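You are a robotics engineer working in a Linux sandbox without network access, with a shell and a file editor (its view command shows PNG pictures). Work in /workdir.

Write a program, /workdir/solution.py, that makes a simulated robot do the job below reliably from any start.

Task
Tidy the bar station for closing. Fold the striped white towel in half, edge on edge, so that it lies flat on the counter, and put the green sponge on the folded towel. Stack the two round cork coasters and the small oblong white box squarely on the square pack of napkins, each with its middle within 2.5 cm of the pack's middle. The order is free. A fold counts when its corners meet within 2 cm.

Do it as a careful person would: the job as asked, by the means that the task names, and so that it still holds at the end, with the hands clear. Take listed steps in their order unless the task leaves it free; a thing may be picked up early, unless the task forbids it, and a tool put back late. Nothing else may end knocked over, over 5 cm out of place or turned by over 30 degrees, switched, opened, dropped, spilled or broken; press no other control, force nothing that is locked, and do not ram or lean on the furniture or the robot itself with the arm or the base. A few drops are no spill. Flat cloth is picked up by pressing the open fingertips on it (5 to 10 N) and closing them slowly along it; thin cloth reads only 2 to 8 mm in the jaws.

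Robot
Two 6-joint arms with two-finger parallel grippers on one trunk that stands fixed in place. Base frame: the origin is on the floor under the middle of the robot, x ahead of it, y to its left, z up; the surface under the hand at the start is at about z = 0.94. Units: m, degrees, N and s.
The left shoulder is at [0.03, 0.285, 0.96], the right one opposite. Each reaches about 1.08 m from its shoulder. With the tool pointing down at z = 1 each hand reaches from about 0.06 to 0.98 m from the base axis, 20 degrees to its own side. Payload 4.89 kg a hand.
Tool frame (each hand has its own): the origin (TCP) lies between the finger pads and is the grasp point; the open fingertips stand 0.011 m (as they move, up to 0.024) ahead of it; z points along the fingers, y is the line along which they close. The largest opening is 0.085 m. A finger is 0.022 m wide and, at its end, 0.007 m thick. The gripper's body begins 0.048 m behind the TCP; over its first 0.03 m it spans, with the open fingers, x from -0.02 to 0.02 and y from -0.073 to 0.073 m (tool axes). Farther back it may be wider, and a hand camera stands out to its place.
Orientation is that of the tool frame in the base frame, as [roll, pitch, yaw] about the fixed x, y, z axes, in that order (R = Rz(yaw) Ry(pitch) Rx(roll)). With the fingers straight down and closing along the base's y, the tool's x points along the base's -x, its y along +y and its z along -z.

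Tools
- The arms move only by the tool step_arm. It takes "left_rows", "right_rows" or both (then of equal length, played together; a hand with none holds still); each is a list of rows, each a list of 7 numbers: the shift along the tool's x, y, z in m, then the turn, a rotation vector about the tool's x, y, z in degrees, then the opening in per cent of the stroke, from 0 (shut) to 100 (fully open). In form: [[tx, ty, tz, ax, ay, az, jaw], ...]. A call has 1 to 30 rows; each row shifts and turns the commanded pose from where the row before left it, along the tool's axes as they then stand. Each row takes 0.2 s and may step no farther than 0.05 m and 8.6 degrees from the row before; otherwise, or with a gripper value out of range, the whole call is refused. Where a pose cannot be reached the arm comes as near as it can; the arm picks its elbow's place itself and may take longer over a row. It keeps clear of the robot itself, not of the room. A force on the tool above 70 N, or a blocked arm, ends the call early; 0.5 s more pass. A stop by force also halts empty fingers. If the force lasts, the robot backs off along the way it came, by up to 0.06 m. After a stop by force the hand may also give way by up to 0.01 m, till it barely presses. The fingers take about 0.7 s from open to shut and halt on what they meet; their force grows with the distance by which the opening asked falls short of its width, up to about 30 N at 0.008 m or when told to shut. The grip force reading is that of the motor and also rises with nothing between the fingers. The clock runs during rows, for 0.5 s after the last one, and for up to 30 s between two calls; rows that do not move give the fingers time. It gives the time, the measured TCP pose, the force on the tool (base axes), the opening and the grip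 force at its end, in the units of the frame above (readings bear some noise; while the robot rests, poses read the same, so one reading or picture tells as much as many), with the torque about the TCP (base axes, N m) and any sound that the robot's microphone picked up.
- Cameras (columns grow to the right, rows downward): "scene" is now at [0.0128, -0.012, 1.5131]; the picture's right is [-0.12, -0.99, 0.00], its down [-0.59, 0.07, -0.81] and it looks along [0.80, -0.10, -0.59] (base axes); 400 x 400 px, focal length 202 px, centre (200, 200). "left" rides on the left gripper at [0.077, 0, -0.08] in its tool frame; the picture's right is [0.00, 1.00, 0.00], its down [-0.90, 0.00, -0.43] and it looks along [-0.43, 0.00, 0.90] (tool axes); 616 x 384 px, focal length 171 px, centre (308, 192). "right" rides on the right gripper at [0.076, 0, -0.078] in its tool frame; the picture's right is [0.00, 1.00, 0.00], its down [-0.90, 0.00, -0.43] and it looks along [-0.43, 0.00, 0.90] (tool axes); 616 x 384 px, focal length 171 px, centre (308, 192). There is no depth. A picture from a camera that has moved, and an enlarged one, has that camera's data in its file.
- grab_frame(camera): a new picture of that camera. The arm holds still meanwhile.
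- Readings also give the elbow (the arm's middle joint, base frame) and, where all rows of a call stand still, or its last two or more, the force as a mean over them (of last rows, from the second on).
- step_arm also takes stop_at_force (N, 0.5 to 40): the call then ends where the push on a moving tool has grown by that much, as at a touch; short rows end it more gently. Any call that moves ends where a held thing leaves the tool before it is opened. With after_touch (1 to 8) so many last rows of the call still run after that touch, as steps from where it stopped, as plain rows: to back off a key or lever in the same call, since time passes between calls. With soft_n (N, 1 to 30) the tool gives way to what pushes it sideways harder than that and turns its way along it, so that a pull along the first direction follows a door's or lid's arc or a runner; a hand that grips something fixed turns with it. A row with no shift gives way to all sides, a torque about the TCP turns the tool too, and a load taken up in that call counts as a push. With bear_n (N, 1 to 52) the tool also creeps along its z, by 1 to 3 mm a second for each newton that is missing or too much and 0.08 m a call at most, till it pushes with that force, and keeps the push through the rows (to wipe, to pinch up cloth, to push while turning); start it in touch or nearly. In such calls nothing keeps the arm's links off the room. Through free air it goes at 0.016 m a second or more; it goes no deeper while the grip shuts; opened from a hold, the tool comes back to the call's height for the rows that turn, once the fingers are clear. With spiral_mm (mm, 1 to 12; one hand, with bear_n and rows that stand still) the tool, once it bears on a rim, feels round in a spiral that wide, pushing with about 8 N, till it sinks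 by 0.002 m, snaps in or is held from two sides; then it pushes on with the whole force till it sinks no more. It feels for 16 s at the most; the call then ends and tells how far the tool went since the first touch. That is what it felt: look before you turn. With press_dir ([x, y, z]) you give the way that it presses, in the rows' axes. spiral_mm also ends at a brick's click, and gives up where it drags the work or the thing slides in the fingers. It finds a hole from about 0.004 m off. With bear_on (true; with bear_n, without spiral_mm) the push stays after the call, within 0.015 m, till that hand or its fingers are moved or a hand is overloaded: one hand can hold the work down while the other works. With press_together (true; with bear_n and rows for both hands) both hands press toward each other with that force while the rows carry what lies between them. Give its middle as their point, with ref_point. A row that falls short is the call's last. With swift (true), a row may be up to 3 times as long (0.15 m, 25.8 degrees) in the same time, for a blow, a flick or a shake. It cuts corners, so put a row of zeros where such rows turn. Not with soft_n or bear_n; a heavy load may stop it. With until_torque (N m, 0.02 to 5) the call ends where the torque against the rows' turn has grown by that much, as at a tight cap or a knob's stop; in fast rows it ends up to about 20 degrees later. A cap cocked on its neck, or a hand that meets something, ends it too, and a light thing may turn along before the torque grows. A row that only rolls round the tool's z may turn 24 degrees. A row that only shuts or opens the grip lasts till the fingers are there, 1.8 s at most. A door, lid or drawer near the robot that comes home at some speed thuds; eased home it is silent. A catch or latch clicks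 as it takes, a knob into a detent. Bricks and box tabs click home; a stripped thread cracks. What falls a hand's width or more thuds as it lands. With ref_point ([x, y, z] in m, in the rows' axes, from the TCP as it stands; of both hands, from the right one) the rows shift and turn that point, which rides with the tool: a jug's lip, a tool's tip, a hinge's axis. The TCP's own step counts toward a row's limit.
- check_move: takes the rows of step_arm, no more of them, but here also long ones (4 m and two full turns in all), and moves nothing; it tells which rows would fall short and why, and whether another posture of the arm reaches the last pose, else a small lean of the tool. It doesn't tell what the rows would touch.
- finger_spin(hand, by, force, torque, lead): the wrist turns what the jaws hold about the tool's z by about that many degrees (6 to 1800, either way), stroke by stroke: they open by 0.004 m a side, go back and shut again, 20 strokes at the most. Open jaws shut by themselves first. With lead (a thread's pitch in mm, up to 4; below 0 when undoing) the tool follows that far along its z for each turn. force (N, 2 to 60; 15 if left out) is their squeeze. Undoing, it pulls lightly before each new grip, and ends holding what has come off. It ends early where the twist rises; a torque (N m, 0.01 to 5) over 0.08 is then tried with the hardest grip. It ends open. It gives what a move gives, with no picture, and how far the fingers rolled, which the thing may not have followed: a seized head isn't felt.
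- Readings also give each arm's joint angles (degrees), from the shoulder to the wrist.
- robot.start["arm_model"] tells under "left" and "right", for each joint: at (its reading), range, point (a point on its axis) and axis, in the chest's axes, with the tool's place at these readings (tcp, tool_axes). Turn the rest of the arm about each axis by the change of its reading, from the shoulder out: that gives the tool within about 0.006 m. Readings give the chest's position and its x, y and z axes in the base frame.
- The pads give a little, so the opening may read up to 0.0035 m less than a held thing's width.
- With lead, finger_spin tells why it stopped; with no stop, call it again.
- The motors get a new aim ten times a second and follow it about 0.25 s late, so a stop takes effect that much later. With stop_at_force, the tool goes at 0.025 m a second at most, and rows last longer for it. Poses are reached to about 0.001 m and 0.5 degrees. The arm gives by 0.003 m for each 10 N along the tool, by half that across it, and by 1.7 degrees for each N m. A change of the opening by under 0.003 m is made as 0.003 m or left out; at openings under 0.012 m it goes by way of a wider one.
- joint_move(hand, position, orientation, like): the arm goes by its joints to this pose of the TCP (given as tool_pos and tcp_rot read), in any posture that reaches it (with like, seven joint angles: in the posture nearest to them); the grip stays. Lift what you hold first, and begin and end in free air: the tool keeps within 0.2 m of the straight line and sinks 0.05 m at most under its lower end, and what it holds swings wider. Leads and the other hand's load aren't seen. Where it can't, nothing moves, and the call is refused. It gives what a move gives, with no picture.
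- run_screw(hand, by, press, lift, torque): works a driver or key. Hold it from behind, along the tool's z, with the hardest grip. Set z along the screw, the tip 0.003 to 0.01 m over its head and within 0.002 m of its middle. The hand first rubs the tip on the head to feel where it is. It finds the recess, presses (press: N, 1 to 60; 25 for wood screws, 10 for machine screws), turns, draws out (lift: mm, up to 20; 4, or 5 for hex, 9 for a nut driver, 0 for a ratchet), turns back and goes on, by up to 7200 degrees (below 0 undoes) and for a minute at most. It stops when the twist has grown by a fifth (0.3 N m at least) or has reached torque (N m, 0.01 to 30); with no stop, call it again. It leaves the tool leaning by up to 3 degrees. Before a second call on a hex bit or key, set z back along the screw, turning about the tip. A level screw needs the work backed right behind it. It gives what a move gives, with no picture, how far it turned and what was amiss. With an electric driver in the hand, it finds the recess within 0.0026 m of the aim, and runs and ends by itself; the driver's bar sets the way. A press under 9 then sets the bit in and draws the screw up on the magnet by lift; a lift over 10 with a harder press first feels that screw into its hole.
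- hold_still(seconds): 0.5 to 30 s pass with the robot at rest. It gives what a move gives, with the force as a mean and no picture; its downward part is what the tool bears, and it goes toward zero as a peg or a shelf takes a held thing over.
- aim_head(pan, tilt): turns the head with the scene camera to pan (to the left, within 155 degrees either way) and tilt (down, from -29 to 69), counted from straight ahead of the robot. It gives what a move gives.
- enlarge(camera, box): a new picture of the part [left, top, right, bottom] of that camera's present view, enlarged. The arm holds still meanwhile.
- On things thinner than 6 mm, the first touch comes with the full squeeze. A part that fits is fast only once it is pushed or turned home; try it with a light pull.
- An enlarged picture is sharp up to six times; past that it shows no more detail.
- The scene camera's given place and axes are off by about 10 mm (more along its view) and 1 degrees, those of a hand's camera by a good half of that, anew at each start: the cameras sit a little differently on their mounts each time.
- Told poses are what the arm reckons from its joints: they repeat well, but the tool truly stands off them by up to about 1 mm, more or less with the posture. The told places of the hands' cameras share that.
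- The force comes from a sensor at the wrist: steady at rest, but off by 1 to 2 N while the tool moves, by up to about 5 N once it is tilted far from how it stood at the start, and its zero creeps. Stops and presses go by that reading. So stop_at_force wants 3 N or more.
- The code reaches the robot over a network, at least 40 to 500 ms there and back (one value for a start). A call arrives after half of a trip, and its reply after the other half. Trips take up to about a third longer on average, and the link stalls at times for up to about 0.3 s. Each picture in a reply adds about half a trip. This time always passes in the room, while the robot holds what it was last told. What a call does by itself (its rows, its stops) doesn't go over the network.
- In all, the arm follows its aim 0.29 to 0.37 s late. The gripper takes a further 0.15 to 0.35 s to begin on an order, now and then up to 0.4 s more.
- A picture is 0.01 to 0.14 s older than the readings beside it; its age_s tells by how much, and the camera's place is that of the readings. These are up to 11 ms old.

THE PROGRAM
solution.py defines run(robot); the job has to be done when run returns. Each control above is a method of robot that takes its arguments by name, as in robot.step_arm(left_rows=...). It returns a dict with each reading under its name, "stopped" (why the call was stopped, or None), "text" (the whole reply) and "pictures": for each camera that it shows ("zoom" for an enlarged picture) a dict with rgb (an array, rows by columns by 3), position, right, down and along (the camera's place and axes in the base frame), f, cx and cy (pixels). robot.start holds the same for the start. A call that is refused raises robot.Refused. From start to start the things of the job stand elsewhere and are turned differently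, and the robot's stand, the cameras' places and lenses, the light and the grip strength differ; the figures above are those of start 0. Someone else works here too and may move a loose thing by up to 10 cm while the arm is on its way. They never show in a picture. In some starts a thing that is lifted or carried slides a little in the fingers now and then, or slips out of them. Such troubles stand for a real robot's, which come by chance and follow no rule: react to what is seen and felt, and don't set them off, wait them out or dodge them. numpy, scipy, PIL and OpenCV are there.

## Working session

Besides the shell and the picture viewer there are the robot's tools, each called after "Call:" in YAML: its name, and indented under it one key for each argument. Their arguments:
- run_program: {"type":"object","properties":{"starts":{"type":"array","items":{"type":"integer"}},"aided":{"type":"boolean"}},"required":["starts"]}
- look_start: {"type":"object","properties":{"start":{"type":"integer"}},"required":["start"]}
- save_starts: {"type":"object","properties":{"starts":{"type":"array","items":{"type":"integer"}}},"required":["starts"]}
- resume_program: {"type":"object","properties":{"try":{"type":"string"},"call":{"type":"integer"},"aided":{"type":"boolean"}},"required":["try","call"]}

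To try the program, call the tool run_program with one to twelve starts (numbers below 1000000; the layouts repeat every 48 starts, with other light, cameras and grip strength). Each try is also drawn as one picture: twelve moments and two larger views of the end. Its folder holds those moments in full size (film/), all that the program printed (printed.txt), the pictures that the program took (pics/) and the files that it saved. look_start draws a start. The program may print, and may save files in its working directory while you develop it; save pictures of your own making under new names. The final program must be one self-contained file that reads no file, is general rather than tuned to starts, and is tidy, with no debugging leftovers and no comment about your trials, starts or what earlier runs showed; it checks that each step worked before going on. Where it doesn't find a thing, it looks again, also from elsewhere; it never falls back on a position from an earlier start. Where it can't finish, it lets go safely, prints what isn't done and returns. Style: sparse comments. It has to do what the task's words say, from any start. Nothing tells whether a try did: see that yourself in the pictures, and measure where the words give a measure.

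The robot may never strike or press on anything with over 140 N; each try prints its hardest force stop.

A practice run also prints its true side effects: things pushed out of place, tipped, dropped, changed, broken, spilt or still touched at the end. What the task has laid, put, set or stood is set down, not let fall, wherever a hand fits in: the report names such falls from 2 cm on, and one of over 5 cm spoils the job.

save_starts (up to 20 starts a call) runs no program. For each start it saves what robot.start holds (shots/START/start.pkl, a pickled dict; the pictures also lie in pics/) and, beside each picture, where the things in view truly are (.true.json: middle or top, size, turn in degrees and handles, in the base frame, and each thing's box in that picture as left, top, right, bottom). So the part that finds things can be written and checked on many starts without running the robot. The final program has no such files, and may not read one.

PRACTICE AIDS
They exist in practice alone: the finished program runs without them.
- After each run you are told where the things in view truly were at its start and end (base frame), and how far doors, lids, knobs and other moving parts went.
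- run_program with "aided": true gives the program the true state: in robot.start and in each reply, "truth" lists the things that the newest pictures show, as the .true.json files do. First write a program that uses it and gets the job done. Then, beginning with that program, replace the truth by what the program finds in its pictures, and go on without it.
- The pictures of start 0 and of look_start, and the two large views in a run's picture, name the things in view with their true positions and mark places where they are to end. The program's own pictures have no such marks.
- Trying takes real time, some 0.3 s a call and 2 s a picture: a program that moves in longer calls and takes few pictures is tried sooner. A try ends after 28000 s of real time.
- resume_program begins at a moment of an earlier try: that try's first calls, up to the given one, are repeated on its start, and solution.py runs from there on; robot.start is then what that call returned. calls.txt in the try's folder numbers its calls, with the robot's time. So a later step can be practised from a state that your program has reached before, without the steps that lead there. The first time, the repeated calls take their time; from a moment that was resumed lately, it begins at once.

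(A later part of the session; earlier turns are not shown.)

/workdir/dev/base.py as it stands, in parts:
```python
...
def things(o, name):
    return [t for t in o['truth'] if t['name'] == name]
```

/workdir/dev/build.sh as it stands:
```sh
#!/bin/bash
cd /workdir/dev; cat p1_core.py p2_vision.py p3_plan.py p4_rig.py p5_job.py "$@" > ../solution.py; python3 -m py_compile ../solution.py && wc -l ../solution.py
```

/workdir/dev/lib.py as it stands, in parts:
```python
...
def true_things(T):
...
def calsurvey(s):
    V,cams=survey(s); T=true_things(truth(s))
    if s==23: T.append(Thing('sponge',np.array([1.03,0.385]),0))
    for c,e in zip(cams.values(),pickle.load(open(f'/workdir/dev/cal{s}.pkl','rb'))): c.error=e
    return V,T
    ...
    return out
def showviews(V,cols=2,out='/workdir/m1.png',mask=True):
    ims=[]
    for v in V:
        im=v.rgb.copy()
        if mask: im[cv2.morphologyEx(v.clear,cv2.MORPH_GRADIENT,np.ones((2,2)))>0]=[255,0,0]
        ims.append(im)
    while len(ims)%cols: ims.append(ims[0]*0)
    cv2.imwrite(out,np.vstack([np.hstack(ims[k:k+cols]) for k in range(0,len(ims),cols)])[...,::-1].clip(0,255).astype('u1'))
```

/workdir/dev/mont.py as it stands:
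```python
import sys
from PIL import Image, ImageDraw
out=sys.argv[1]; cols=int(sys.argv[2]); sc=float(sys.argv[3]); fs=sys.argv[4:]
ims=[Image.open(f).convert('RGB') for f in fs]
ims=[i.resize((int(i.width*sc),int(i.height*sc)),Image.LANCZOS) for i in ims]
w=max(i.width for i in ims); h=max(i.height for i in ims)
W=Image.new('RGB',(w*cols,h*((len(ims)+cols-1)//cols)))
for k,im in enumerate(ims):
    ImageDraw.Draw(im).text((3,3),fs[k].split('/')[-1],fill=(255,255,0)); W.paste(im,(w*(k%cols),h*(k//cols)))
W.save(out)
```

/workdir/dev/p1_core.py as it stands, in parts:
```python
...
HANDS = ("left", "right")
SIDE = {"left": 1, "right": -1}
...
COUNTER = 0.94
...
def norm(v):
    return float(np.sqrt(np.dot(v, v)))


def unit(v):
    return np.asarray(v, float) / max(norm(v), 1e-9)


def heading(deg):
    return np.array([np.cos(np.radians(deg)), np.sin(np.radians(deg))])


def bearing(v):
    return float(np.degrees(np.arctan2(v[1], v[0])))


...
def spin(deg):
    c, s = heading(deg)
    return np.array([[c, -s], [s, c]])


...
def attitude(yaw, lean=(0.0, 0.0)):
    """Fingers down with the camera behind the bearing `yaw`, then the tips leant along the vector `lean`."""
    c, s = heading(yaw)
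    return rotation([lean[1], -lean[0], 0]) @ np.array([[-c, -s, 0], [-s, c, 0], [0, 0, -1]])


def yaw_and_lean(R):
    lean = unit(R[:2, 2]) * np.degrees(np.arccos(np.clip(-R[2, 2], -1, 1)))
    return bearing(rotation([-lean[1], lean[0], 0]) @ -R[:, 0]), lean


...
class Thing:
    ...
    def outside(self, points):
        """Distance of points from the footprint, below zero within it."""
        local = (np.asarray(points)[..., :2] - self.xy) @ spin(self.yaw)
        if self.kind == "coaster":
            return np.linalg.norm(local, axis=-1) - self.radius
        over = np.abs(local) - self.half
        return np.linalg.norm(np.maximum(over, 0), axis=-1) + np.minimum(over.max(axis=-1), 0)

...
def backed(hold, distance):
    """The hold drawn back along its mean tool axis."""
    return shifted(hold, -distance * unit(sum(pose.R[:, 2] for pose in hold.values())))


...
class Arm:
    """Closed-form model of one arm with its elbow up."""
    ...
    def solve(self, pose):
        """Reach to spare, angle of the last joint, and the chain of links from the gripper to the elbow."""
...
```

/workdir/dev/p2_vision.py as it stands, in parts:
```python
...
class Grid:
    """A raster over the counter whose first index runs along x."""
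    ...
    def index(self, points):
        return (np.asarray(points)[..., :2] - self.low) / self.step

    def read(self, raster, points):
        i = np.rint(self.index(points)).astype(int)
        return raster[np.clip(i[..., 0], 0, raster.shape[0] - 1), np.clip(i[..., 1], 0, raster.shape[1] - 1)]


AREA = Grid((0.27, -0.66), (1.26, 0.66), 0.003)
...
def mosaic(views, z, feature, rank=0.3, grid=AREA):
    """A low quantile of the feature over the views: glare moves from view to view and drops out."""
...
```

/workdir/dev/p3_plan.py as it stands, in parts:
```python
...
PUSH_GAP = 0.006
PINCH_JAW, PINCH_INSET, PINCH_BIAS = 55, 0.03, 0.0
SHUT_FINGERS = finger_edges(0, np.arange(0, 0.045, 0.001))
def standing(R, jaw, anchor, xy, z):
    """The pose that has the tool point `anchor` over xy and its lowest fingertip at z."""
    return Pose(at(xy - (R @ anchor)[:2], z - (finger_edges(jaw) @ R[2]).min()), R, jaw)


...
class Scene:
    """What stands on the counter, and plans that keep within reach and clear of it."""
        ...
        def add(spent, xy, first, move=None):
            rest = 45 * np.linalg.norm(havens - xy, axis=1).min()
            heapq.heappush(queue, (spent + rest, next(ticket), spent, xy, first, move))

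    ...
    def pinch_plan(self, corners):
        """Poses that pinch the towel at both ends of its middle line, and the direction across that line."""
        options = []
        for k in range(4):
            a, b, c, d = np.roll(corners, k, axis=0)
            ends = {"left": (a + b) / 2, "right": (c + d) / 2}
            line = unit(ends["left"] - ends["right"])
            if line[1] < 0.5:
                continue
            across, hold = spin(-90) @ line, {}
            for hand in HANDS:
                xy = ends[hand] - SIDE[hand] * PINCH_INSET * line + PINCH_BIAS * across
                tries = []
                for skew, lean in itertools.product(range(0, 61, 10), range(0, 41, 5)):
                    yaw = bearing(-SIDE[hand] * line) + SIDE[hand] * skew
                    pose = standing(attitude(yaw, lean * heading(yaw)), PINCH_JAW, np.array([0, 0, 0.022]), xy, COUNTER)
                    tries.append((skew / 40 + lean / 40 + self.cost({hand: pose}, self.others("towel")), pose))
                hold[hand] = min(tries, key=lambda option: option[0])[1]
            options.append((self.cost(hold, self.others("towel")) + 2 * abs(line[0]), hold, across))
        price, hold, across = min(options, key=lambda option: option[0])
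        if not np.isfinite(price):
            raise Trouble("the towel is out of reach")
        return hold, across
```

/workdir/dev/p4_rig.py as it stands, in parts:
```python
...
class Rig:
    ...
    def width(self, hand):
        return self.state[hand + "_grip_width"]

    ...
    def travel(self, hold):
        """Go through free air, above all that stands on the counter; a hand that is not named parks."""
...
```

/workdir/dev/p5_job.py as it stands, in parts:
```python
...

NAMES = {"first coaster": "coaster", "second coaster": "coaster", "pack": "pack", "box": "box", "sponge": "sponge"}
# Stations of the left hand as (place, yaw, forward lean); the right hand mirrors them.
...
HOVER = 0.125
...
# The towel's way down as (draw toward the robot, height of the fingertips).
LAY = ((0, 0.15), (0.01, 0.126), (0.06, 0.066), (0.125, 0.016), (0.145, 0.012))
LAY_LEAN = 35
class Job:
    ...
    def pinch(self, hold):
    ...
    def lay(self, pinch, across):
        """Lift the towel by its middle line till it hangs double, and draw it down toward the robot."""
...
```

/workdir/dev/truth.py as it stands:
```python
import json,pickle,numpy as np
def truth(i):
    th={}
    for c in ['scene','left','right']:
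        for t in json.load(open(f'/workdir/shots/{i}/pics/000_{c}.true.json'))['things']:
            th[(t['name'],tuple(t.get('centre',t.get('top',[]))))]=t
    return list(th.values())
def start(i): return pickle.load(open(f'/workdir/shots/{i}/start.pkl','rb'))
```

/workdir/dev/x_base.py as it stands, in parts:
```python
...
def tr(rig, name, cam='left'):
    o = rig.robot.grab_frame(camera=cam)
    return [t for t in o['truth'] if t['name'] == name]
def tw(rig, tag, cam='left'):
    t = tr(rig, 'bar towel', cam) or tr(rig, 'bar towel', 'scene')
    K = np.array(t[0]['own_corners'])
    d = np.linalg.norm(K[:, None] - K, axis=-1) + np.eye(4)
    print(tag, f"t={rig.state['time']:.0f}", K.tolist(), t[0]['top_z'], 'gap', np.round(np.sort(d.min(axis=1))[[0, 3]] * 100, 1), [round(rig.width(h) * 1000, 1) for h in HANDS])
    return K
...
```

Call:
resume_program:
  try: "012_start1"
  call: 23
  aided: true

```text
start 1: the program ran to its end; ended at 70 s after 11 calls; force stops 0; side effects: bar towel is still touched; picture: runs/014_start1/film.png
truly, at the start (base frame, m): bar towel middle [0.594, 0.232, 0.941], its own corners [[0.739, 0.074, 0.941], [0.742, 0.375, 0.941], [0.458, 0.383, 0.941], [0.456, 0.082, 0.943]], 100% lying open; mixing counter top [0.81, -0.6, 0.94], turned 90.0 degrees; coaster middle [0.489, -0.07, 0.943], turned 16.0 degrees; napkin pack middle [0.867, -0.147, 0.96], turned 131.0 degrees; coaster middle [0.568, -0.216, 0.943], turned -56.0 degrees; cocktail pick box middle [0.833, 0.128, 0.955], turned 90.0 degrees; sponge middle [0.952, 0.298, 0.956]; rinser plate middle [0.745, -0.288, 0.963], slid to -0.0 (shut 0.0, open 0.006)
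truly, at the end (base frame, m): bar towel middle [0.556, 0.229, 0.944], its own corners [[0.615, 0.066, 0.942], [0.636, 0.367, 0.941], [0.623, 0.38, 0.941], [0.62, 0.079, 0.941]], 50% lying open; coaster middle [0.489, -0.07, 0.943], turned 16.0 degrees; napkin pack middle [0.867, -0.147, 0.96], turned 131.0 degrees; cocktail pick box middle [0.833, 0.128, 0.955], turned 90.0 degrees; sponge middle [0.952, 0.298, 0.956]
truly, parts that move: rinser plate slides from 0 (shut) to 6 (open) mm: -0 at the start, -0 to -0 on the way, -0 at the end
pinched t=57 [[0.715, 0.072, 0.941], [0.722, 0.374, 0.941], [0.479, 0.382, 0.941], [0.481, 0.08, 0.943]] 0.962 gap [23.4 24.3] [7.2, 2.4]
hang t=61 [[0.671, 0.066, 0.962], [0.683, 0.365, 0.945], [0.667, 0.378, 0.951], [0.666, 0.08, 0.954]] 1.09 gap [1.7 2.1] [6.8, 2.4]
lay 0.04 0.12 t=63 [[0.634, 0.066, 0.95], [0.663, 0.363, 0.941], [0.633, 0.379, 0.941], [0.63, 0.08, 0.942]] 1.078 gap [1.7 3.4] [6.8, 2.4]
lay 0.08 0.105 t=65 [[0.617, 0.066, 0.943], [0.644, 0.365, 0.941], [0.626, 0.379, 0.941], [0.621, 0.078, 0.941]] 1.064 gap [1.3 2.3] [6.8, 2.4]
lay 0.13 0.06 t=67 [[0.615, 0.066, 0.942], [0.643, 0.366, 0.941], [0.625, 0.38, 0.941], [0.62, 0.078, 0.941]] 1.018 gap [1.3 2.3] [6.8, 2.4]
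lay 0.165 0.012 t=69 [[0.615, 0.066, 0.942], [0.636, 0.367, 0.941], [0.623, 0.38, 0.941], [0.62, 0.079, 0.941]] 0.971 gap [1.4 1.8] [6.8, 2.4]
```

```bash
cd /workdir/dev; cat > t11.py <<'EOF'
from lib import *
ims=[]
for s in (3,10,23,33):
    V,T=calsurvey(s); tt=[t for t in truth(s) if t['name']=='bar towel'][0]; K=np.array(tt['own_corners'])[:,:2]; c=K.mean(0)
    g=Grid(c-0.22,c+0.22,0.001)
    ch=[mosaic(V,COUNTER+0.002,lambda rgb,k=k:rgb[...,k],0.5,g)[0] for k in range(3)]
    im=np.dstack(ch).clip(0,255).astype('u1').copy()
    for k,p in enumerate(K):
        i=g.index(p); cv2.circle(im,(int(i[1]),int(i[0])),3,(255,0,0),-1); cv2.putText(im,str(k),(int(i[1])+4,int(i[0])),0,0.5,(255,255,0))
    cv2.polylines(im,[g.index(K)[:,::-1].astype(np.int32)],True,(255,0,0),1)
    ims.append(im[:440,:440]); print(s,K.tolist())
cv2.imwrite('/workdir/m1.png',cv2.resize(np.vstack([np.hstack(ims[:2]),np.hstack(ims[2:])])[...,::-1],None,fx=1.3,fy=1.3))
for s in range(48):
    tt=[t for t in truth(s) if t['name']=='bar towel'][0]; K=np.array(tt['own_corners'])[:,:2]
    print(s,np.round(np.linalg.norm(K-np.roll(K,-1,0),axis=1),3),np.round([norm(K[0]-K[2]),norm(K[1]-K[3])],3),round(bearing(K[1]-K[0])),K.mean(0).round(2),end=' | ' if s%2==0 else '\n')
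EOF
python3 t11.py
```

```text
3 [[0.69, -0.026], [0.692, 0.275], [0.408, 0.283], [0.406, -0.018]]
10 [[0.81, 0.026], [0.808, -0.275], [1.092, -0.283], [1.094, 0.018]]
23 [[0.931, -0.026], [0.719, 0.189], [0.513, -0.006], [0.724, -0.221]]
33 [[0.74, 0.023], [0.742, 0.325], [0.458, 0.333], [0.456, 0.032]]
0 [0.301 0.284 0.301 0.284] [0.418 0.409] -90 [ 0.95 -0.13] | 1 [0.301 0.284 0.301 0.283] [0.418 0.409] 89 [0.6  0.23]
2 [0.301 0.284 0.301 0.283] [0.418 0.409] 89 [0.55 0.23] | 3 [0.301 0.284 0.301 0.284] [0.418 0.409] 90 [0.55 0.13]
4 [0.302 0.284 0.301 0.284] [0.419 0.409] 90 [0.55 0.18] | 5 [0.302 0.284 0.301 0.284] [0.419 0.409] 90 [0.55 0.23]
6 [0.302 0.284 0.301 0.284] [0.419 0.409] 90 [0.6  0.23] | 7 [0.302 0.284 0.301 0.284] [0.419 0.409] 90 [0.55 0.18]
8 [0.302 0.284 0.301 0.284] [0.419 0.409] 90 [0.55 0.23] | 9 [0.302 0.284 0.301 0.284] [0.419 0.409] 90 [0.55 0.23]
10 [0.301 0.284 0.301 0.284] [0.418 0.409] -90 [ 0.95 -0.13] | 11 [0.302 0.284 0.301 0.284] [0.419 0.409] 90 [0.6  0.23]
12 [0.302 0.284 0.301 0.284] [0.419 0.409] 90 [0.55 0.28] | 13 [0.302 0.284 0.301 0.284] [0.419 0.409] 90 [0.6  0.28]
14 [0.302 0.284 0.301 0.284] [0.419 0.409] 90 [0.55 0.23] | 15 [0.302 0.284 0.301 0.284] [0.419 0.409] 90 [0.6  0.28]
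16 [0.301 0.284 0.301 0.284] [0.418 0.409] 90 [0.55 0.13] | 17 [0.301 0.284 0.301 0.283] [0.418 0.409] 89 [0.55 0.23]
18 [0.302 0.284 0.301 0.284] [0.419 0.409] 90 [0.55 0.23] | 19 [0.301 0.284 0.301 0.283] [0.418 0.409] 89 [0.55 0.23]
20 [0.302 0.284 0.301 0.284] [0.419 0.409] 90 [0.55 0.23] | 21 [0.302 0.284 0.301 0.284] [0.419 0.409] 90 [0.55 0.23]
22 [0.302 0.284 0.301 0.284] [0.419 0.409] 90 [0.55 0.18] | 23 [0.302 0.284 0.301 0.284] [0.418 0.41 ] 135 [ 0.72 -0.02]
24 [0.302 0.284 0.301 0.284] [0.419 0.409] -90 [ 0.95 -0.13] | 25 [0.301 0.284 0.301 0.284] [0.418 0.409] -90 [ 0.95 -0.13]
26 [0.302 0.284 0.301 0.284] [0.419 0.409] 90 [0.55 0.28] | 27 [0.302 0.284 0.301 0.284] [0.419 0.409] 90 [0.55 0.23]
28 [0.302 0.284 0.301 0.284] [0.419 0.409] 90 [0.55 0.23] | 29 [0.302 0.284 0.301 0.284] [0.419 0.409] 90 [0.55 0.28]
30 [0.302 0.284 0.301 0.284] [0.419 0.409] 90 [0.55 0.13] | 31 [0.302 0.284 0.301 0.284] [0.419 0.409] 90 [0.55 0.23]
32 [0.302 0.284 0.301 0.284] [0.419 0.409] 90 [0.55 0.18] | 33 [0.302 0.284 0.301 0.284] [0.419 0.409] 90 [0.6  0.18]
34 [0.301 0.284 0.301 0.284] [0.418 0.409] -90 [ 0.95 -0.13] | 35 [0.302 0.284 0.301 0.284] [0.419 0.409] 90 [0.6  0.18]
36 [0.302 0.284 0.301 0.284] [0.419 0.409] 90 [0.55 0.23] | 37 [0.302 0.284 0.301 0.284] [0.419 0.409] 90 [0.6  0.23]
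38 [0.302 0.284 0.301 0.284] [0.419 0.409] 90 [0.55 0.28] | 39 [0.301 0.284 0.301 0.284] [0.418 0.409] -90 [ 0.95 -0.13]
40 [0.302 0.284 0.301 0.284] [0.419 0.409] 90 [0.55 0.28] | 41 [0.302 0.284 0.301 0.284] [0.419 0.409] 90 [0.55 0.28]
42 [0.301 0.284 0.301 0.284] [0.418 0.409] 90 [0.55 0.18] | 43 [0.302 0.284 0.301 0.284] [0.419 0.409] 90 [0.6  0.28]
44 [0.301 0.284 0.301 0.284] [0.418 0.409] -90 [ 0.95 -0.13] | 45 [0.302 0.284 0.301 0.284] [0.419 0.409] 90 [0.55 0.23]
46 [0.302 0.284 0.301 0.284] [0.419 0.409] 90 [0.6  0.23] | 47 [0.302 0.284 0.301 0.284] [0.419 0.409] 90 [0.55 0.23]
```

View /workdir/m1.png

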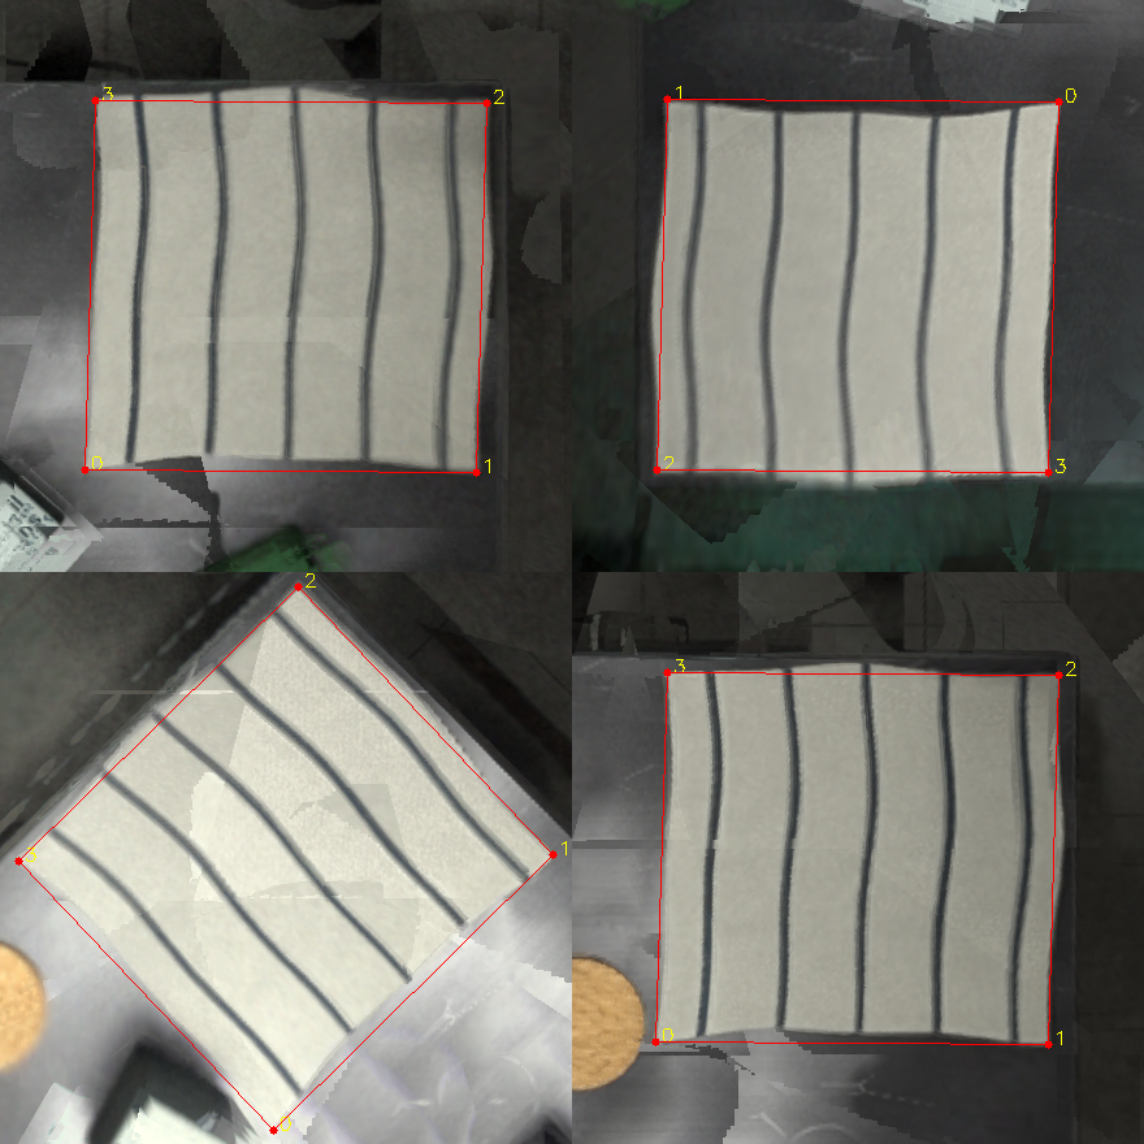

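```bash
cd /workdir/dev; python3 - <<'EOF'
import re
s=open('p3_plan.py').read()
s=s.replace('''            ends = {"left": (a + b) / 2, "right": (c + d) / 2}
            line = unit(ends["left"] - ends["right"])
            if line[1] < 0.5:
                continue
            across, hold = spin(-90) @ line, {}
            for hand in HANDS:
                xy = ends[hand] - SIDE[hand] * PINCH_INSET * line + PINCH_BIAS * across
''','''            span, line = (a + b - c - d) / 2, spin(90 + PINCH_TWIST) @ unit(b - a + c - d)
            line *= np.sign(line @ span)
            if line[1] < 0.5:
                continue
            across, hold = spin(-90) @ line, {}
            for hand in HANDS:
                xy = corners.mean(axis=0) + SIDE[hand] * (span @ line / 2 - PINCH_INSET) * line + PINCH_BIAS * across
''').replace("PINCH_JAW, PINCH_INSET, PINCH_BIAS = 55, 0.03, 0.0","PINCH_JAW, PINCH_INSET, PINCH_BIAS, PINCH_TWIST = 55, 0.03, 0.0, 0")
open('p3_plan.py','w').write(s)
s=open('p5_job.py').read()
s=s.replace("LAY = ((0, 0.15), (0.01, 0.126), (0.06, 0.066), (0.125, 0.016), (0.145, 0.012))","LAY = ((0, 0.145), (0.005, 0.135), (0.08, 0.105), (0.13, 0.06), (0.165, 0.012))")
open('p5_job.py','w').write(s)
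EOF
cat >> x_base.py <<'EOF'
import json
def which(robot):
    mine = np.array([t['centre'] for t in robot.start['truth'] if t['name'] in ('coaster', 'napkin pack')])
    def d(s):
        T = np.array([t['centre'] for c in ('scene', 'left', 'right') for t in json.load(open(f'/workdir/shots/{s}/pics/000_{c}.true.json'))['things'] if t['name'] in ('coaster', 'napkin pack')])
        return np.linalg.norm(mine[:, None] - T, axis=-1).min(axis=1).sum()
    return min(range(48), key=d)
def true_job(robot):
    job = Job(robot); T = robot.start['truth']; names = iter(('first coaster', 'second coaster')); seen = set()
    for t in T:
        k = {'coaster': 'coaster', 'napkin pack': 'pack', 'cocktail pick box': 'box', 'sponge': 'sponge'}.get(t['name'])
        if k and tuple(t['centre']) not in seen:
            seen.add(tuple(t['centre']))
            if k == 'sponge':
                c = np.array(t['corners'])[:, :2]; yaw = bearing(max(c[1] - c[0], c[2] - c[1], key=norm))
            else: yaw = t['yaw'] + (90 if k == 'box' else 0)
            job.things[next(names) if k == 'coaster' else k] = Thing(k, np.array(t['centre'][:2]), yaw)
        if t['name'] == 'bar towel':
            job.corners = np.array(t['own_corners'])[:, :2]
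            centre, size, yaw = cv2.minAreaRect(job.corners.astype(np.float32))
            job.things['towel'] = Thing('towel', np.array(centre), yaw, size=(*size, 0.006))
    job.scene = Scene(job.rig.arms, job.things, np.pad(np.zeros(np.subtract(AREA.xy.shape[:2], 2), bool), 1, constant_values=True))
    return job
def gaps(K, K0, across, tag=''):
    """far layer minus near layer, along across and along the line, at the left and right ends (cm)"""
    line = spin(90) @ across; c = K0.mean(0); out = []
    for s in (1, -1):
        i = [k for k in range(4) if (K0[k] - c) @ line * s > 0]; near, far = sorted(i, key=lambda k: K0[k] @ across)
        d = K[far] - K[near]; out.append(f"long {d[:2] @ across * 100:+.1f} lat {d[:2] @ line * 100:+.1f} z {d[2] * 100:+.1f} = {norm(d) * 100:.1f}")
    print(tag, 'L:', out[0], '| R:', out[1])
def true_towel(rig):
    t = (tr(rig, 'bar towel', 'left') or tr(rig, 'bar towel', 'scene'))[0]
    return np.array(t['own_corners']), t
EOF
cat > x2.py <<'EOF'
def run(robot):
    global PINCH_JAW, PINCH_INSET, PINCH_TWIST, LAY_LEAN
    s = which(robot)
    PINCH_JAW = {3: 55, 33: 55, 23: 55, 10: 55, 5: 40, 8: 40, 46: 40, 0: 40}[s]
    job = true_job(robot); rig = job.rig; K0 = job.corners
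    hold, across = job.scene.pinch_plan(K0)
    print(s, 'jaw', PINCH_JAW, {h: np.round(np.hstack(yaw_and_lean(p.R))) for h, p in hold.items()})
    rig.travel(backed(hold, HOVER)); t = rig.state['time']
    job.pinch(hold); print('pinch', round(rig.state['time'] - t), [rig.width(h) for h in HANDS], [rig.state[h + '_grasp_force'] for h in HANDS])
    follow = rig.follow; n = [0]
    def f(*a, **k):
        follow(*a, **k); n[0] += 1
        if n[0] <= 2: gaps(true_towel(rig)[0], K0, across, ['', 'hang', 'down'][n[0]] + f" Fy {rig.state['left_force'][1]} {rig.state['right_force'][1]}")
    rig.follow = f
    job.lay(hold, across)
    K, t = true_towel(rig); gaps(K, K0, across, f"END top {t['top_z']} open {t['lies_open']}")
EOF
./build.sh x_base.py x2.py
```

```text
1236 ../solution.py
```

Call:
run_program:
  starts: [3,33,23,10,5,8,46,0]
  aided: true

```text
start 3: the program ran to its end; ended at 29 s after 13 calls; force stops 0; side effects: none; picture: runs/015_start3/film.png
truly, at the start (base frame, m): bar towel middle [0.544, 0.132, 0.941], its own corners [[0.69, -0.026, 0.941], [0.692, 0.275, 0.941], [0.408, 0.283, 0.941], [0.406, -0.018, 0.943]], 100% lying open; coaster middle [0.594, -0.196, 0.943], turned -92.0 degrees; napkin pack middle [0.731, -0.099, 0.96], turned 138.0 degrees; coaster middle [0.542, -0.389, 0.943], turned 117.0 degrees; cocktail pick box middle [1.012, -0.031, 0.955], turned 90.0 degrees; sponge middle [0.78, 0.108, 0.956]; rinser plate middle [0.695, -0.388, 0.963], slid to -0.0 (shut 0.0, open 0.006); ice block middle [0.64, -0.608, 1.01], turned 85.0 degrees
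truly, at the end (base frame, m): bar towel middle [0.494, 0.132, 0.943], its own corners [[0.549, -0.028, 0.943], [0.568, 0.273, 0.943], [0.572, 0.277, 0.941], [0.551, -0.024, 0.941]], 49% lying open; coaster middle [0.594, -0.196, 0.943], turned -92.0 degrees; napkin pack middle [0.731, -0.099, 0.96], turned 138.0 degrees; cocktail pick box middle [1.012, -0.031, 0.955], turned 90.0 degrees; sponge middle [0.78, 0.108, 0.956]
truly, parts that move: rinser plate slides from 0 (shut) to 6 (open) mm: -0 at the start, -0 to -0 on the way, -0 at the end
3 jaw 55 {'left': array([-92.,   0.,   0.]), 'right': array([88.,  0.,  0.])}
pinch 14 [0.0027, 0.0027] [32.2, 40.1]
hang Fy -1.2 1.6 L: long +1.5 lat -0.4 z +1.2 = 2.0 | R: long +0.3 lat -1.6 z +1.2 = 2.0
down Fy -1.7 2.0 L: long -0.4 lat -0.4 z +0.2 = 0.6 | R: long +0.0 lat -0.4 z +0.2 = 0.4
END top 0.962 open 0.49 L: long -0.4 lat -0.4 z +0.2 = 0.6 | R: long -0.2 lat -0.4 z +0.2 = 0.5

start 33: the program ran to its end; ended at 33 s after 13 calls; force stops 0; side effects: none; picture: runs/015_start33/film.png
truly, at the start (base frame, m): bar towel middle [0.594, 0.181, 0.941], its own corners [[0.74, 0.023, 0.941], [0.742, 0.325, 0.941], [0.458, 0.333, 0.941], [0.456, 0.032, 0.943]], 100% lying open; coaster middle [0.724, -0.037, 0.943], turned 93.0 degrees; napkin pack middle [0.751, -0.168, 0.96], turned 177.0 degrees; coaster middle [0.562, -0.345, 0.943], turned -102.0 degrees; cocktail pick box middle [0.921, -0.104, 0.955], turned 90.0 degrees; sponge middle [1.081, 0.215, 0.956]; rinser plate middle [0.745, -0.338, 0.963], slid to -0.0 (shut 0.0, open 0.006); ice block middle [0.69, -0.558, 1.01], turned 85.0 degrees
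truly, at the end (base frame, m): bar towel middle [0.549, 0.181, 0.943], its own corners [[0.604, 0.022, 0.943], [0.621, 0.323, 0.943], [0.625, 0.327, 0.941], [0.609, 0.026, 0.941]], 50% lying open; coaster middle [0.724, -0.037, 0.943], turned 93.0 degrees; napkin pack middle [0.751, -0.168, 0.96], turned 177.0 degrees; cocktail pick box middle [0.921, -0.104, 0.955], turned 90.0 degrees; sponge middle [1.081, 0.215, 0.956]
truly, parts that move: rinser plate slides from 0 (shut) to 6 (open) mm: -0 at the start, -0 to -0 on the way, -0 at the end
33 jaw 55 {'left': array([-92.,   0.,   0.]), 'right': array([88.,  0.,  0.])}
pinch 17 [0.0056, 0.0032] [3.6, 30.4]
hang Fy -1.2 0.4 L: long +2.7 lat -0.3 z +1.0 = 2.9 | R: long +0.6 lat -0.7 z +0.9 = 1.3
down Fy -0.9 0.3 L: long -0.4 lat -0.4 z +0.2 = 0.6 | R: long -0.4 lat -0.4 z +0.2 = 0.6
END top 0.962 open 0.5 L: long -0.4 lat -0.4 z +0.2 = 0.6 | R: long -0.5 lat -0.4 z +0.2 = 0.7

start 23: the program ran to its end; ended at 37 s after 13 calls; force stops 0; side effects: none; picture: runs/015_start23/film.png
truly, at the start (base frame, m): bar towel middle [0.716, -0.017, 0.941], its own corners [[0.931, -0.026, 0.941], [0.719, 0.189, 0.941], [0.513, -0.006, 0.941], [0.724, -0.221, 0.943]], 100% lying open; coaster middle [0.833, -0.252, 0.943], turned 111.0 degrees; napkin pack middle [0.919, -0.116, 0.96], turned -30.0 degrees; coaster middle [1.033, -0.383, 0.943], turned -3.0 degrees; cocktail pick box middle [0.985, 0.199, 0.955], turned 135.0 degrees
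truly, at the end (base frame, m): bar towel middle [0.683, -0.046, 0.942], its own corners [[0.842, -0.105, 0.943], [0.628, 0.108, 0.943], [0.629, 0.108, 0.941], [0.836, -0.112, 0.941]], 50% lying open; coaster middle [0.833, -0.252, 0.943], turned 111.0 degrees; napkin pack middle [0.919, -0.116, 0.96], turned -30.0 degrees; coaster middle [1.033, -0.383, 0.943], turned -3.0 degrees; cocktail pick box middle [0.985, 0.199, 0.955], turned 135.0 degrees; sponge middle [1.03, 0.385, 0.956]
truly, parts that move: rinser plate slides from 0 (shut) to 6 (open) mm: -0 at the start, -0 to -0 on the way, -0 at the end
23 jaw 55 {'left': array([-47.,   0.,   0.]), 'right': array([133.,   0.,   0.])}
pinch 21 [0.0027, 0.0024] [16.6, 43.1]
hang Fy 1.1 -0.1 L: long +2.3 lat +0.3 z +1.0 = 2.5 | R: long +0.5 lat -0.1 z -0.1 = 0.5
down Fy 0.8 0.6 L: long -0.1 lat +0.1 z +0.2 = 0.3 | R: long +0.8 lat +0.0 z +0.2 = 0.9
END top 0.956 open 0.5 L: long -0.1 lat +0.1 z +0.2 = 0.2 | R: long +0.9 lat +0.1 z +0.2 = 0.9

start 10: the program ran to its end; ended at 30 s after 13 calls; force stops 0; side effects: none; picture: runs/015_start10/film.png
truly, at the start (base frame, m): bar towel middle [0.956, -0.131, 0.941], its own corners [[0.81, 0.026, 0.941], [0.808, -0.275, 0.941], [1.092, -0.283, 0.941], [1.094, 0.018, 0.943]], 100% lying open; mixing counter top [0.74, 0.7, 0.94], turned -90.0 degrees; coaster middle [0.843, 0.165, 0.943], turned -18.0 degrees; napkin pack middle [0.688, -0.043, 0.96], turned 73.0 degrees; coaster middle [1.015, 0.386, 0.943], turned -85.0 degrees; cocktail pick box middle [0.422, 0.024, 0.955], turned -90.0 degrees; sponge middle [0.672, -0.265, 0.956]; rinser plate middle [0.805, 0.388, 0.963], slid to -0.0 (shut 0.0, open 0.006)
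truly, at the end (base frame, m): bar towel middle [0.821, -0.127, 0.944], its own corners [[0.853, 0.034, 0.941], [0.864, -0.268, 0.941], [0.901, -0.283, 0.941], [0.912, 0.018, 0.943]], 57% lying open; coaster middle [0.843, 0.165, 0.943], turned -18.0 degrees; napkin pack middle [0.669, -0.04, 0.96], turned 74.0 degrees; cocktail pick box middle [0.422, 0.024, 0.955], turned -90.0 degrees; sponge middle [0.668, -0.266, 0.956]; rinser plate middle [0.805, 0.388, 0.963], slid to -0.0 (shut 0.0, open 0.006)
truly, parts that move: rinser plate slides from 0 (shut) to 6 (open) mm: -0 at the start, -0 to -0 on the way, -0 at the end
10 jaw 55 {'left': array([-72.,  11., -33.]), 'right': array([78.,  3., 15.])}
pinch 12 [0.0029, 0.0029] [24.7, 22.0]
hang Fy -5.8 5.1 L: long +3.7 lat -1.1 z -1.3 = 4.1 | R: long +0.8 lat -1.2 z -0.7 = 1.6
down Fy -7.9 7.1 L: long +5.6 lat -1.3 z +0.2 = 5.8 | R: long +3.5 lat -1.4 z +0.0 = 3.8
END top 0.966 open 0.57 L: long +5.9 lat -1.4 z +0.2 = 6.1 | R: long +3.7 lat -1.4 z +0.0 = 4.0

start 5: the program ran to its end; ended at 42 s after 13 calls; force stops 0; side effects: none; picture: runs/015_start5/film.png
truly, at the start (base frame, m): bar towel middle [0.544, 0.231, 0.941], its own corners [[0.69, 0.073, 0.941], [0.692, 0.375, 0.941], [0.408, 0.383, 0.941], [0.406, 0.082, 0.943]], 100% lying open; mixing counter top [0.76, -0.6, 0.94], turned 90.0 degrees; coaster middle [0.442, -0.037, 0.943], turned 159.0 degrees; napkin pack middle [0.738, -0.127, 0.96], turned -166.0 degrees; coaster middle [0.542, -0.199, 0.943], turned 67.0 degrees; cocktail pick box middle [1.021, -0.06, 0.955], turned 90.0 degrees; sponge middle [0.99, 0.157, 0.956]; rinser plate middle [0.695, -0.288, 0.963], slid to -0.0 (shut 0.0, open 0.006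); ice block middle [0.64, -0.508, 1.01], turned 85.0 degrees; small shaker tin middle [0.775, -0.525, 1.183], turned 90.0 degrees
truly, at the end (base frame, m): bar towel middle [0.507, 0.236, 0.942], its own corners [[0.577, 0.081, 0.943], [0.574, 0.382, 0.943], [0.576, 0.387, 0.941], [0.577, 0.085, 0.941]], 53% lying open; coaster middle [0.442, -0.037, 0.943], turned 159.0 degrees; napkin pack middle [0.738, -0.127, 0.96], turned -166.0 degrees; cocktail pick box middle [1.021, -0.06, 0.955], turned 90.0 degrees; sponge middle [0.99, 0.157, 0.956]
truly, parts that move: rinser plate slides from 0 (shut) to 6 (open) mm: -0 at the start, -0 to -0 on the way, -0 at the end
5 jaw 40 {'left': array([-92.,   0.,   0.]), 'right': array([88.,  0.,  0.])}
pinch 22 [0.0019, 0.0067] [44.9, 20.1]
hang Fy 0.3 0.0 L: long +2.1 lat -0.5 z +0.6 = 2.3 | R: long +0.8 lat -0.6 z +0.3 = 1.0
down Fy 0.1 0.5 L: long -0.1 lat -0.4 z +0.2 = 0.5 | R: long +0.1 lat -0.4 z +0.2 = 0.5
END top 0.955 open 0.53 L: long -0.2 lat -0.5 z +0.2 = 0.6 | R: long +0.0 lat -0.4 z +0.2 = 0.4

start 8: the program ran to its end; ended at 39 s after 13 calls; force stops 0; side effects: none; picture: runs/015_start8/film.png
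truly, at the start (base frame, m): bar towel middle [0.544, 0.231, 0.941], its own corners [[0.69, 0.073, 0.941], [0.692, 0.375, 0.941], [0.408, 0.383, 0.941], [0.406, 0.082, 0.943]], 100% lying open; mixing counter top [0.76, -0.6, 0.94], turned 90.0 degrees; coaster middle [0.451, -0.182, 0.943], turned 4.0 degrees; napkin pack middle [0.513, -0.023, 0.96], turned 25.0 degrees; coaster middle [0.505, -0.319, 0.943], turned -36.0 degrees; cocktail pick box middle [0.937, 0.033, 0.955], turned 90.0 degrees; sponge middle [0.865, 0.231, 0.956]; rinser plate middle [0.695, -0.288, 0.963], slid to -0.0 (shut 0.0, open 0.006); ice block middle [0.64, -0.508, 1.01], turned 85.0 degrees; small shaker tin middle [0.775, -0.525, 1.183], turned 90.0 degrees; shaker tin middle [0.775, -0.525, 1.05], turned 90.0 degrees
truly, at the end (base frame, m): bar towel middle [0.507, 0.234, 0.942], its own corners [[0.573, 0.077, 0.943], [0.575, 0.379, 0.943], [0.577, 0.384, 0.941], [0.576, 0.083, 0.941]], 53% lying open; coaster middle [0.451, -0.182, 0.943], turned 4.0 degrees; napkin pack middle [0.513, -0.023, 0.96], turned 25.0 degrees; cocktail pick box middle [0.937, 0.033, 0.955], turned 90.0 degrees; sponge middle [0.865, 0.231, 0.956]
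truly, parts that move: rinser plate slides from 0 (shut) to 6 (open) mm: -0 at the start, -0 to -0 on the way, -0 at the end
8 jaw 40 {'left': array([-92.,   0.,   0.]), 'right': array([88.,  0.,  0.])}
pinch 22 [0.0019, 0.0065] [37.8, 20.1]
hang Fy 1.1 -1.1 L: long +1.6 lat -0.7 z +0.6 = 1.8 | R: long +2.6 lat -0.7 z +0.6 = 2.8
down Fy 1.3 -1.5 L: long -0.1 lat -0.5 z +0.2 = 0.5 | R: long -0.2 lat -0.6 z +0.2 = 0.7
END top 0.957 open 0.53 L: long -0.2 lat -0.5 z +0.2 = 0.6 | R: long -0.3 lat -0.6 z +0.2 = 0.7

start 46: the program ran to its end; ended at 34 s after 13 calls; force stops 0; side effects: none; picture: runs/015_start46/film.png
truly, at the start (base frame, m): bar towel middle [0.594, 0.231, 0.941], its own corners [[0.74, 0.073, 0.941], [0.742, 0.375, 0.941], [0.458, 0.383, 0.941], [0.456, 0.082, 0.943]], 100% lying open; coaster middle [0.541, 0.001, 0.943], turned -58.0 degrees; napkin pack middle [0.953, 0.015, 0.96], turned -27.0 degrees; coaster middle [0.533, -0.159, 0.943], turned 2.0 degrees; cocktail pick box middle [1.09, 0.225, 0.955], turned 90.0 degrees; sponge middle [0.819, 0.294, 0.956]; rinser plate middle [0.745, -0.288, 0.963], slid to -0.0 (shut 0.0, open 0.006); ice block middle [0.69, -0.508, 1.01], turned 85.0 degrees
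truly, at the end (base frame, m): bar towel middle [0.558, 0.235, 0.942], its own corners [[0.627, 0.078, 0.943], [0.627, 0.379, 0.943], [0.626, 0.386, 0.941], [0.627, 0.084, 0.941]], 53% lying open; coaster middle [0.541, 0.001, 0.943], turned -58.0 degrees; napkin pack middle [0.953, 0.015, 0.96], turned -27.0 degrees; coaster middle [0.533, -0.159, 0.943], turned 2.0 degrees; cocktail pick box middle [1.09, 0.225, 0.955], turned 90.0 degrees; sponge middle [0.819, 0.294, 0.956]
truly, parts that move: rinser plate slides from 0 (shut) to 6 (open) mm: -0 at the start, -0 to -0 on the way, -0 at the end
46 jaw 40 {'left': array([-92.,   0.,   0.]), 'right': array([88.,  0.,  0.])}
pinch 16 [0.0032, 0.0067] [5.5, 18.0]
hang Fy -0.7 2.0 L: long +1.1 lat -0.7 z +0.4 = 1.4 | R: long +1.2 lat -0.7 z +0.3 = 1.4
down Fy -0.9 2.1 L: long +0.1 lat -0.6 z +0.2 = 0.6 | R: long +0.0 lat -0.7 z +0.2 = 0.7
END top 0.957 open 0.53 L: long +0.1 lat -0.7 z +0.2 = 0.7 | R: long +0.0 lat -0.6 z +0.2 = 0.6

start 0: the program crashed; ended at 24 s after 7 calls; force stops 0; side effects: bar towel is still touched; picture: runs/015_start0/film.png
truly, at the start (base frame, m): bar towel middle [0.956, -0.131, 0.941], its own corners [[0.81, 0.026, 0.941], [0.808, -0.275, 0.941], [1.092, -0.283, 0.941], [1.094, 0.018, 0.943]], 100% lying open; mixing counter top [0.74, 0.7, 0.94], turned -90.0 degrees; coaster middle [1.065, 0.153, 0.943], turned 76.0 degrees; napkin pack middle [0.558, 0.174, 0.96], turned -180.0 degrees; coaster middle [1.055, 0.328, 0.943], turned -45.0 degrees; cocktail pick box middle [0.57, 0.008, 0.955], turned -90.0 degrees; sponge middle [0.449, -0.214, 0.956]
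truly, at the end (base frame, m): bar towel middle [0.958, -0.142, 0.947], its own corners [[0.82, 0.011, 0.941], [0.843, -0.291, 0.941], [1.059, -0.3, 0.941], [1.094, -0.001, 0.943]], 89% lying open; mixing counter top [0.74, 0.7, 0.94], turned -90.0 degrees; coaster middle [1.065, 0.153, 0.943], turned 76.0 degrees; napkin pack middle [0.558, 0.174, 0.96], turned -180.0 degrees; coaster middle [1.055, 0.328, 0.943], turned -45.0 degrees; cocktail pick box middle [0.57, 0.008, 0.955], turned -90.0 degrees; sponge middle [0.449, -0.214, 0.956]; rinser plate middle [0.805, 0.388, 0.963], slid to -0.0 (shut 0.0, open 0.006)
truly, parts that move: rinser plate slides from 0 (shut) to 6 (open) mm: -0 at the start, -0 to -0 on the way, -0 at the end
0 jaw 40 {'left': array([-72.,  11., -33.]), 'right': array([78.,  3., 15.])}
pinch 17 [0.0045, 0.0048] [3.4, 7.7]
Traceback (most recent call last):
  File "solution.py", line 1235, in run
    job.lay(hold, across)
    ~~~~~~~^^^^^^^^^^^^^^
  File "solution.py", line 1007, in lay
    rig.follow([rig.within(hold) for hold in rig.path(shifted(rig.now(), 0.03 * UP), way[0], step=0.015)])
    ~~~~~~~~~~^^^^^^^^^^^^^^^^^^^^^^^^^^^^^^^^^^^^^^^^^^^^^^^^^^^^^^^^^^^^^^^^^^^^^^^^^^^^^^^^^^^^^^^^^^^^
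  File "solution.py", line 1232, in f
    follow(*a, **k); n[0] += 1
    ~~~~~~^^^^^^^^^
  File "solution.py", line 811, in follow
    raise Trouble(f"a move fell short: {stopped or 'the pose was not reached'}")
<run_path>.Trouble: a move fell short: stopped in row 5 (left hand): the held thing left the tool; the commanded pose is now the measured one
```

```bash
cd /workdir/dev; cat > t12.py <<'EOF'
from lib import *
g=Grid((0.3,-0.55),(1.2,0.6),0.002); ims=[]
for s in (0,10,24,25,34,39,44,23):
    T=true_things(truth(s)); K=np.array([t for t in truth(s) if t['name']=='bar towel'][0]['own_corners'])[:,:2]
    im=np.full((*g.xy.shape[:2],3),60,'u1')
    cv2.fillPoly(im,[g.index(K)[:,::-1].astype(np.int32)],(220,220,200))
    for t in T: im[t.outside(g.xy)<0]={'coaster':(200,140,60),'pack':(255,255,255),'box':(150,150,255),'sponge':(0,180,0)}[t.kind]
    im=im[::-1,::-1].copy(); cv2.putText(im,str(s),(5,20),0,0.7,(255,255,0),2); ims.append(cv2.copyMakeBorder(im,2,2,2,2,0))
    print(s,[(t.kind,t.xy.round(2).tolist()) for t in T])
cv2.imwrite('/workdir/m1.png',cv2.resize(np.vstack([np.hstack(ims[:4]),np.hstack(ims[4:])])[...,::-1],None,fx=0.7,fy=0.7))
S=start(0); arms={h:Arm(S,h) for h in HANDS}
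for y in (-0.13,-0.08,-0.03,0):
  for skew,lean in ((0,0),(0,10),(0,20),(10,20),(20,20),(0,30)):
    yaw=-90+skew
    xs=[x for x in np.arange(0.7,1.0,0.005) if arms['left'].solve(standing(attitude(yaw,lean*heading(yaw)),50,np.array([0,0,0.022]),np.array([x,y+0.12]),COUNTER))[0]>0.008]
    print(f"({skew},{lean}) {max(xs):.3f}",end='  ')
  print('y',y)
EOF
python3 t12.py; python3 mont.py ../m2.png 2 1.0 ../runs/015_start3/pics/*left.png | head -1; ls ../runs/015_start3/pics/*.png
```

```text
0 [('coaster', [1.06, 0.15]), ('pack', [0.56, 0.17]), ('coaster', [1.06, 0.33]), ('box', [0.57, 0.01]), ('sponge', [0.45, -0.21])]
10 [('coaster', [0.84, 0.16]), ('pack', [0.69, -0.04]), ('coaster', [1.01, 0.39]), ('box', [0.42, 0.02]), ('sponge', [0.67, -0.26])]
24 [('coaster', [1.02, 0.15]), ('pack', [0.73, 0.24]), ('coaster', [1.01, 0.37]), ('box', [0.44, 0.05]), ('sponge', [0.69, -0.13])]
25 [('coaster', [1.06, 0.11]), ('pack', [0.82, 0.09]), ('coaster', [0.97, 0.26]), ('box', [0.42, 0.05]), ('sponge', [0.69, 0.05])]
34 [('coaster', [1.03, 0.09]), ('pack', [0.59, 0.24]), ('coaster', [0.95, 0.27]), ('box', [0.42, 0.1]), ('sponge', [0.58, -0.22])]
39 [('coaster', [0.9, 0.16]), ('pack', [0.72, 0.15]), ('coaster', [1.06, 0.33]), ('box', [0.42, 0.02]), ('sponge', [0.56, 0.01])]
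44 [('coaster', [0.98, 0.2]), ('pack', [0.6, 0.02]), ('coaster', [1.02, 0.36]), ('box', [0.45, 0.02]), ('sponge', [0.65, -0.21])]
23 [('coaster', [0.83, -0.25]), ('pack', [0.92, -0.12]), ('coaster', [1.03, -0.38]), ('box', [0.98, 0.2])]
(0,0) 0.825  (0,10) 0.855  (0,20) 0.875  (10,20) 0.895  (20,20) 0.910  (0,30) 0.900  y -0.13
(0,0) 0.855  (0,10) 0.875  (0,20) 0.895  (10,20) 0.910  (20,20) 0.925  (0,30) 0.915  y -0.08
(0,0) 0.875  (0,10) 0.895  (0,20) 0.910  (10,20) 0.930  (20,20) 0.945  (0,30) 0.925  y -0.03
(0,0) 0.885  (0,10) 0.905  (0,20) 0.920  (10,20) 0.935  (20,20) 0.950  (0,30) 0.930  y 0
../runs/015_start3/pics/000_left.png
../runs/015_start3/pics/000_right.png
../runs/015_start3/pics/000_scene.png
../runs/015_start3/pics/011_left.png
../runs/015_start3/pics/014_left.png
../runs/015_start3/pics/017_left.png
```

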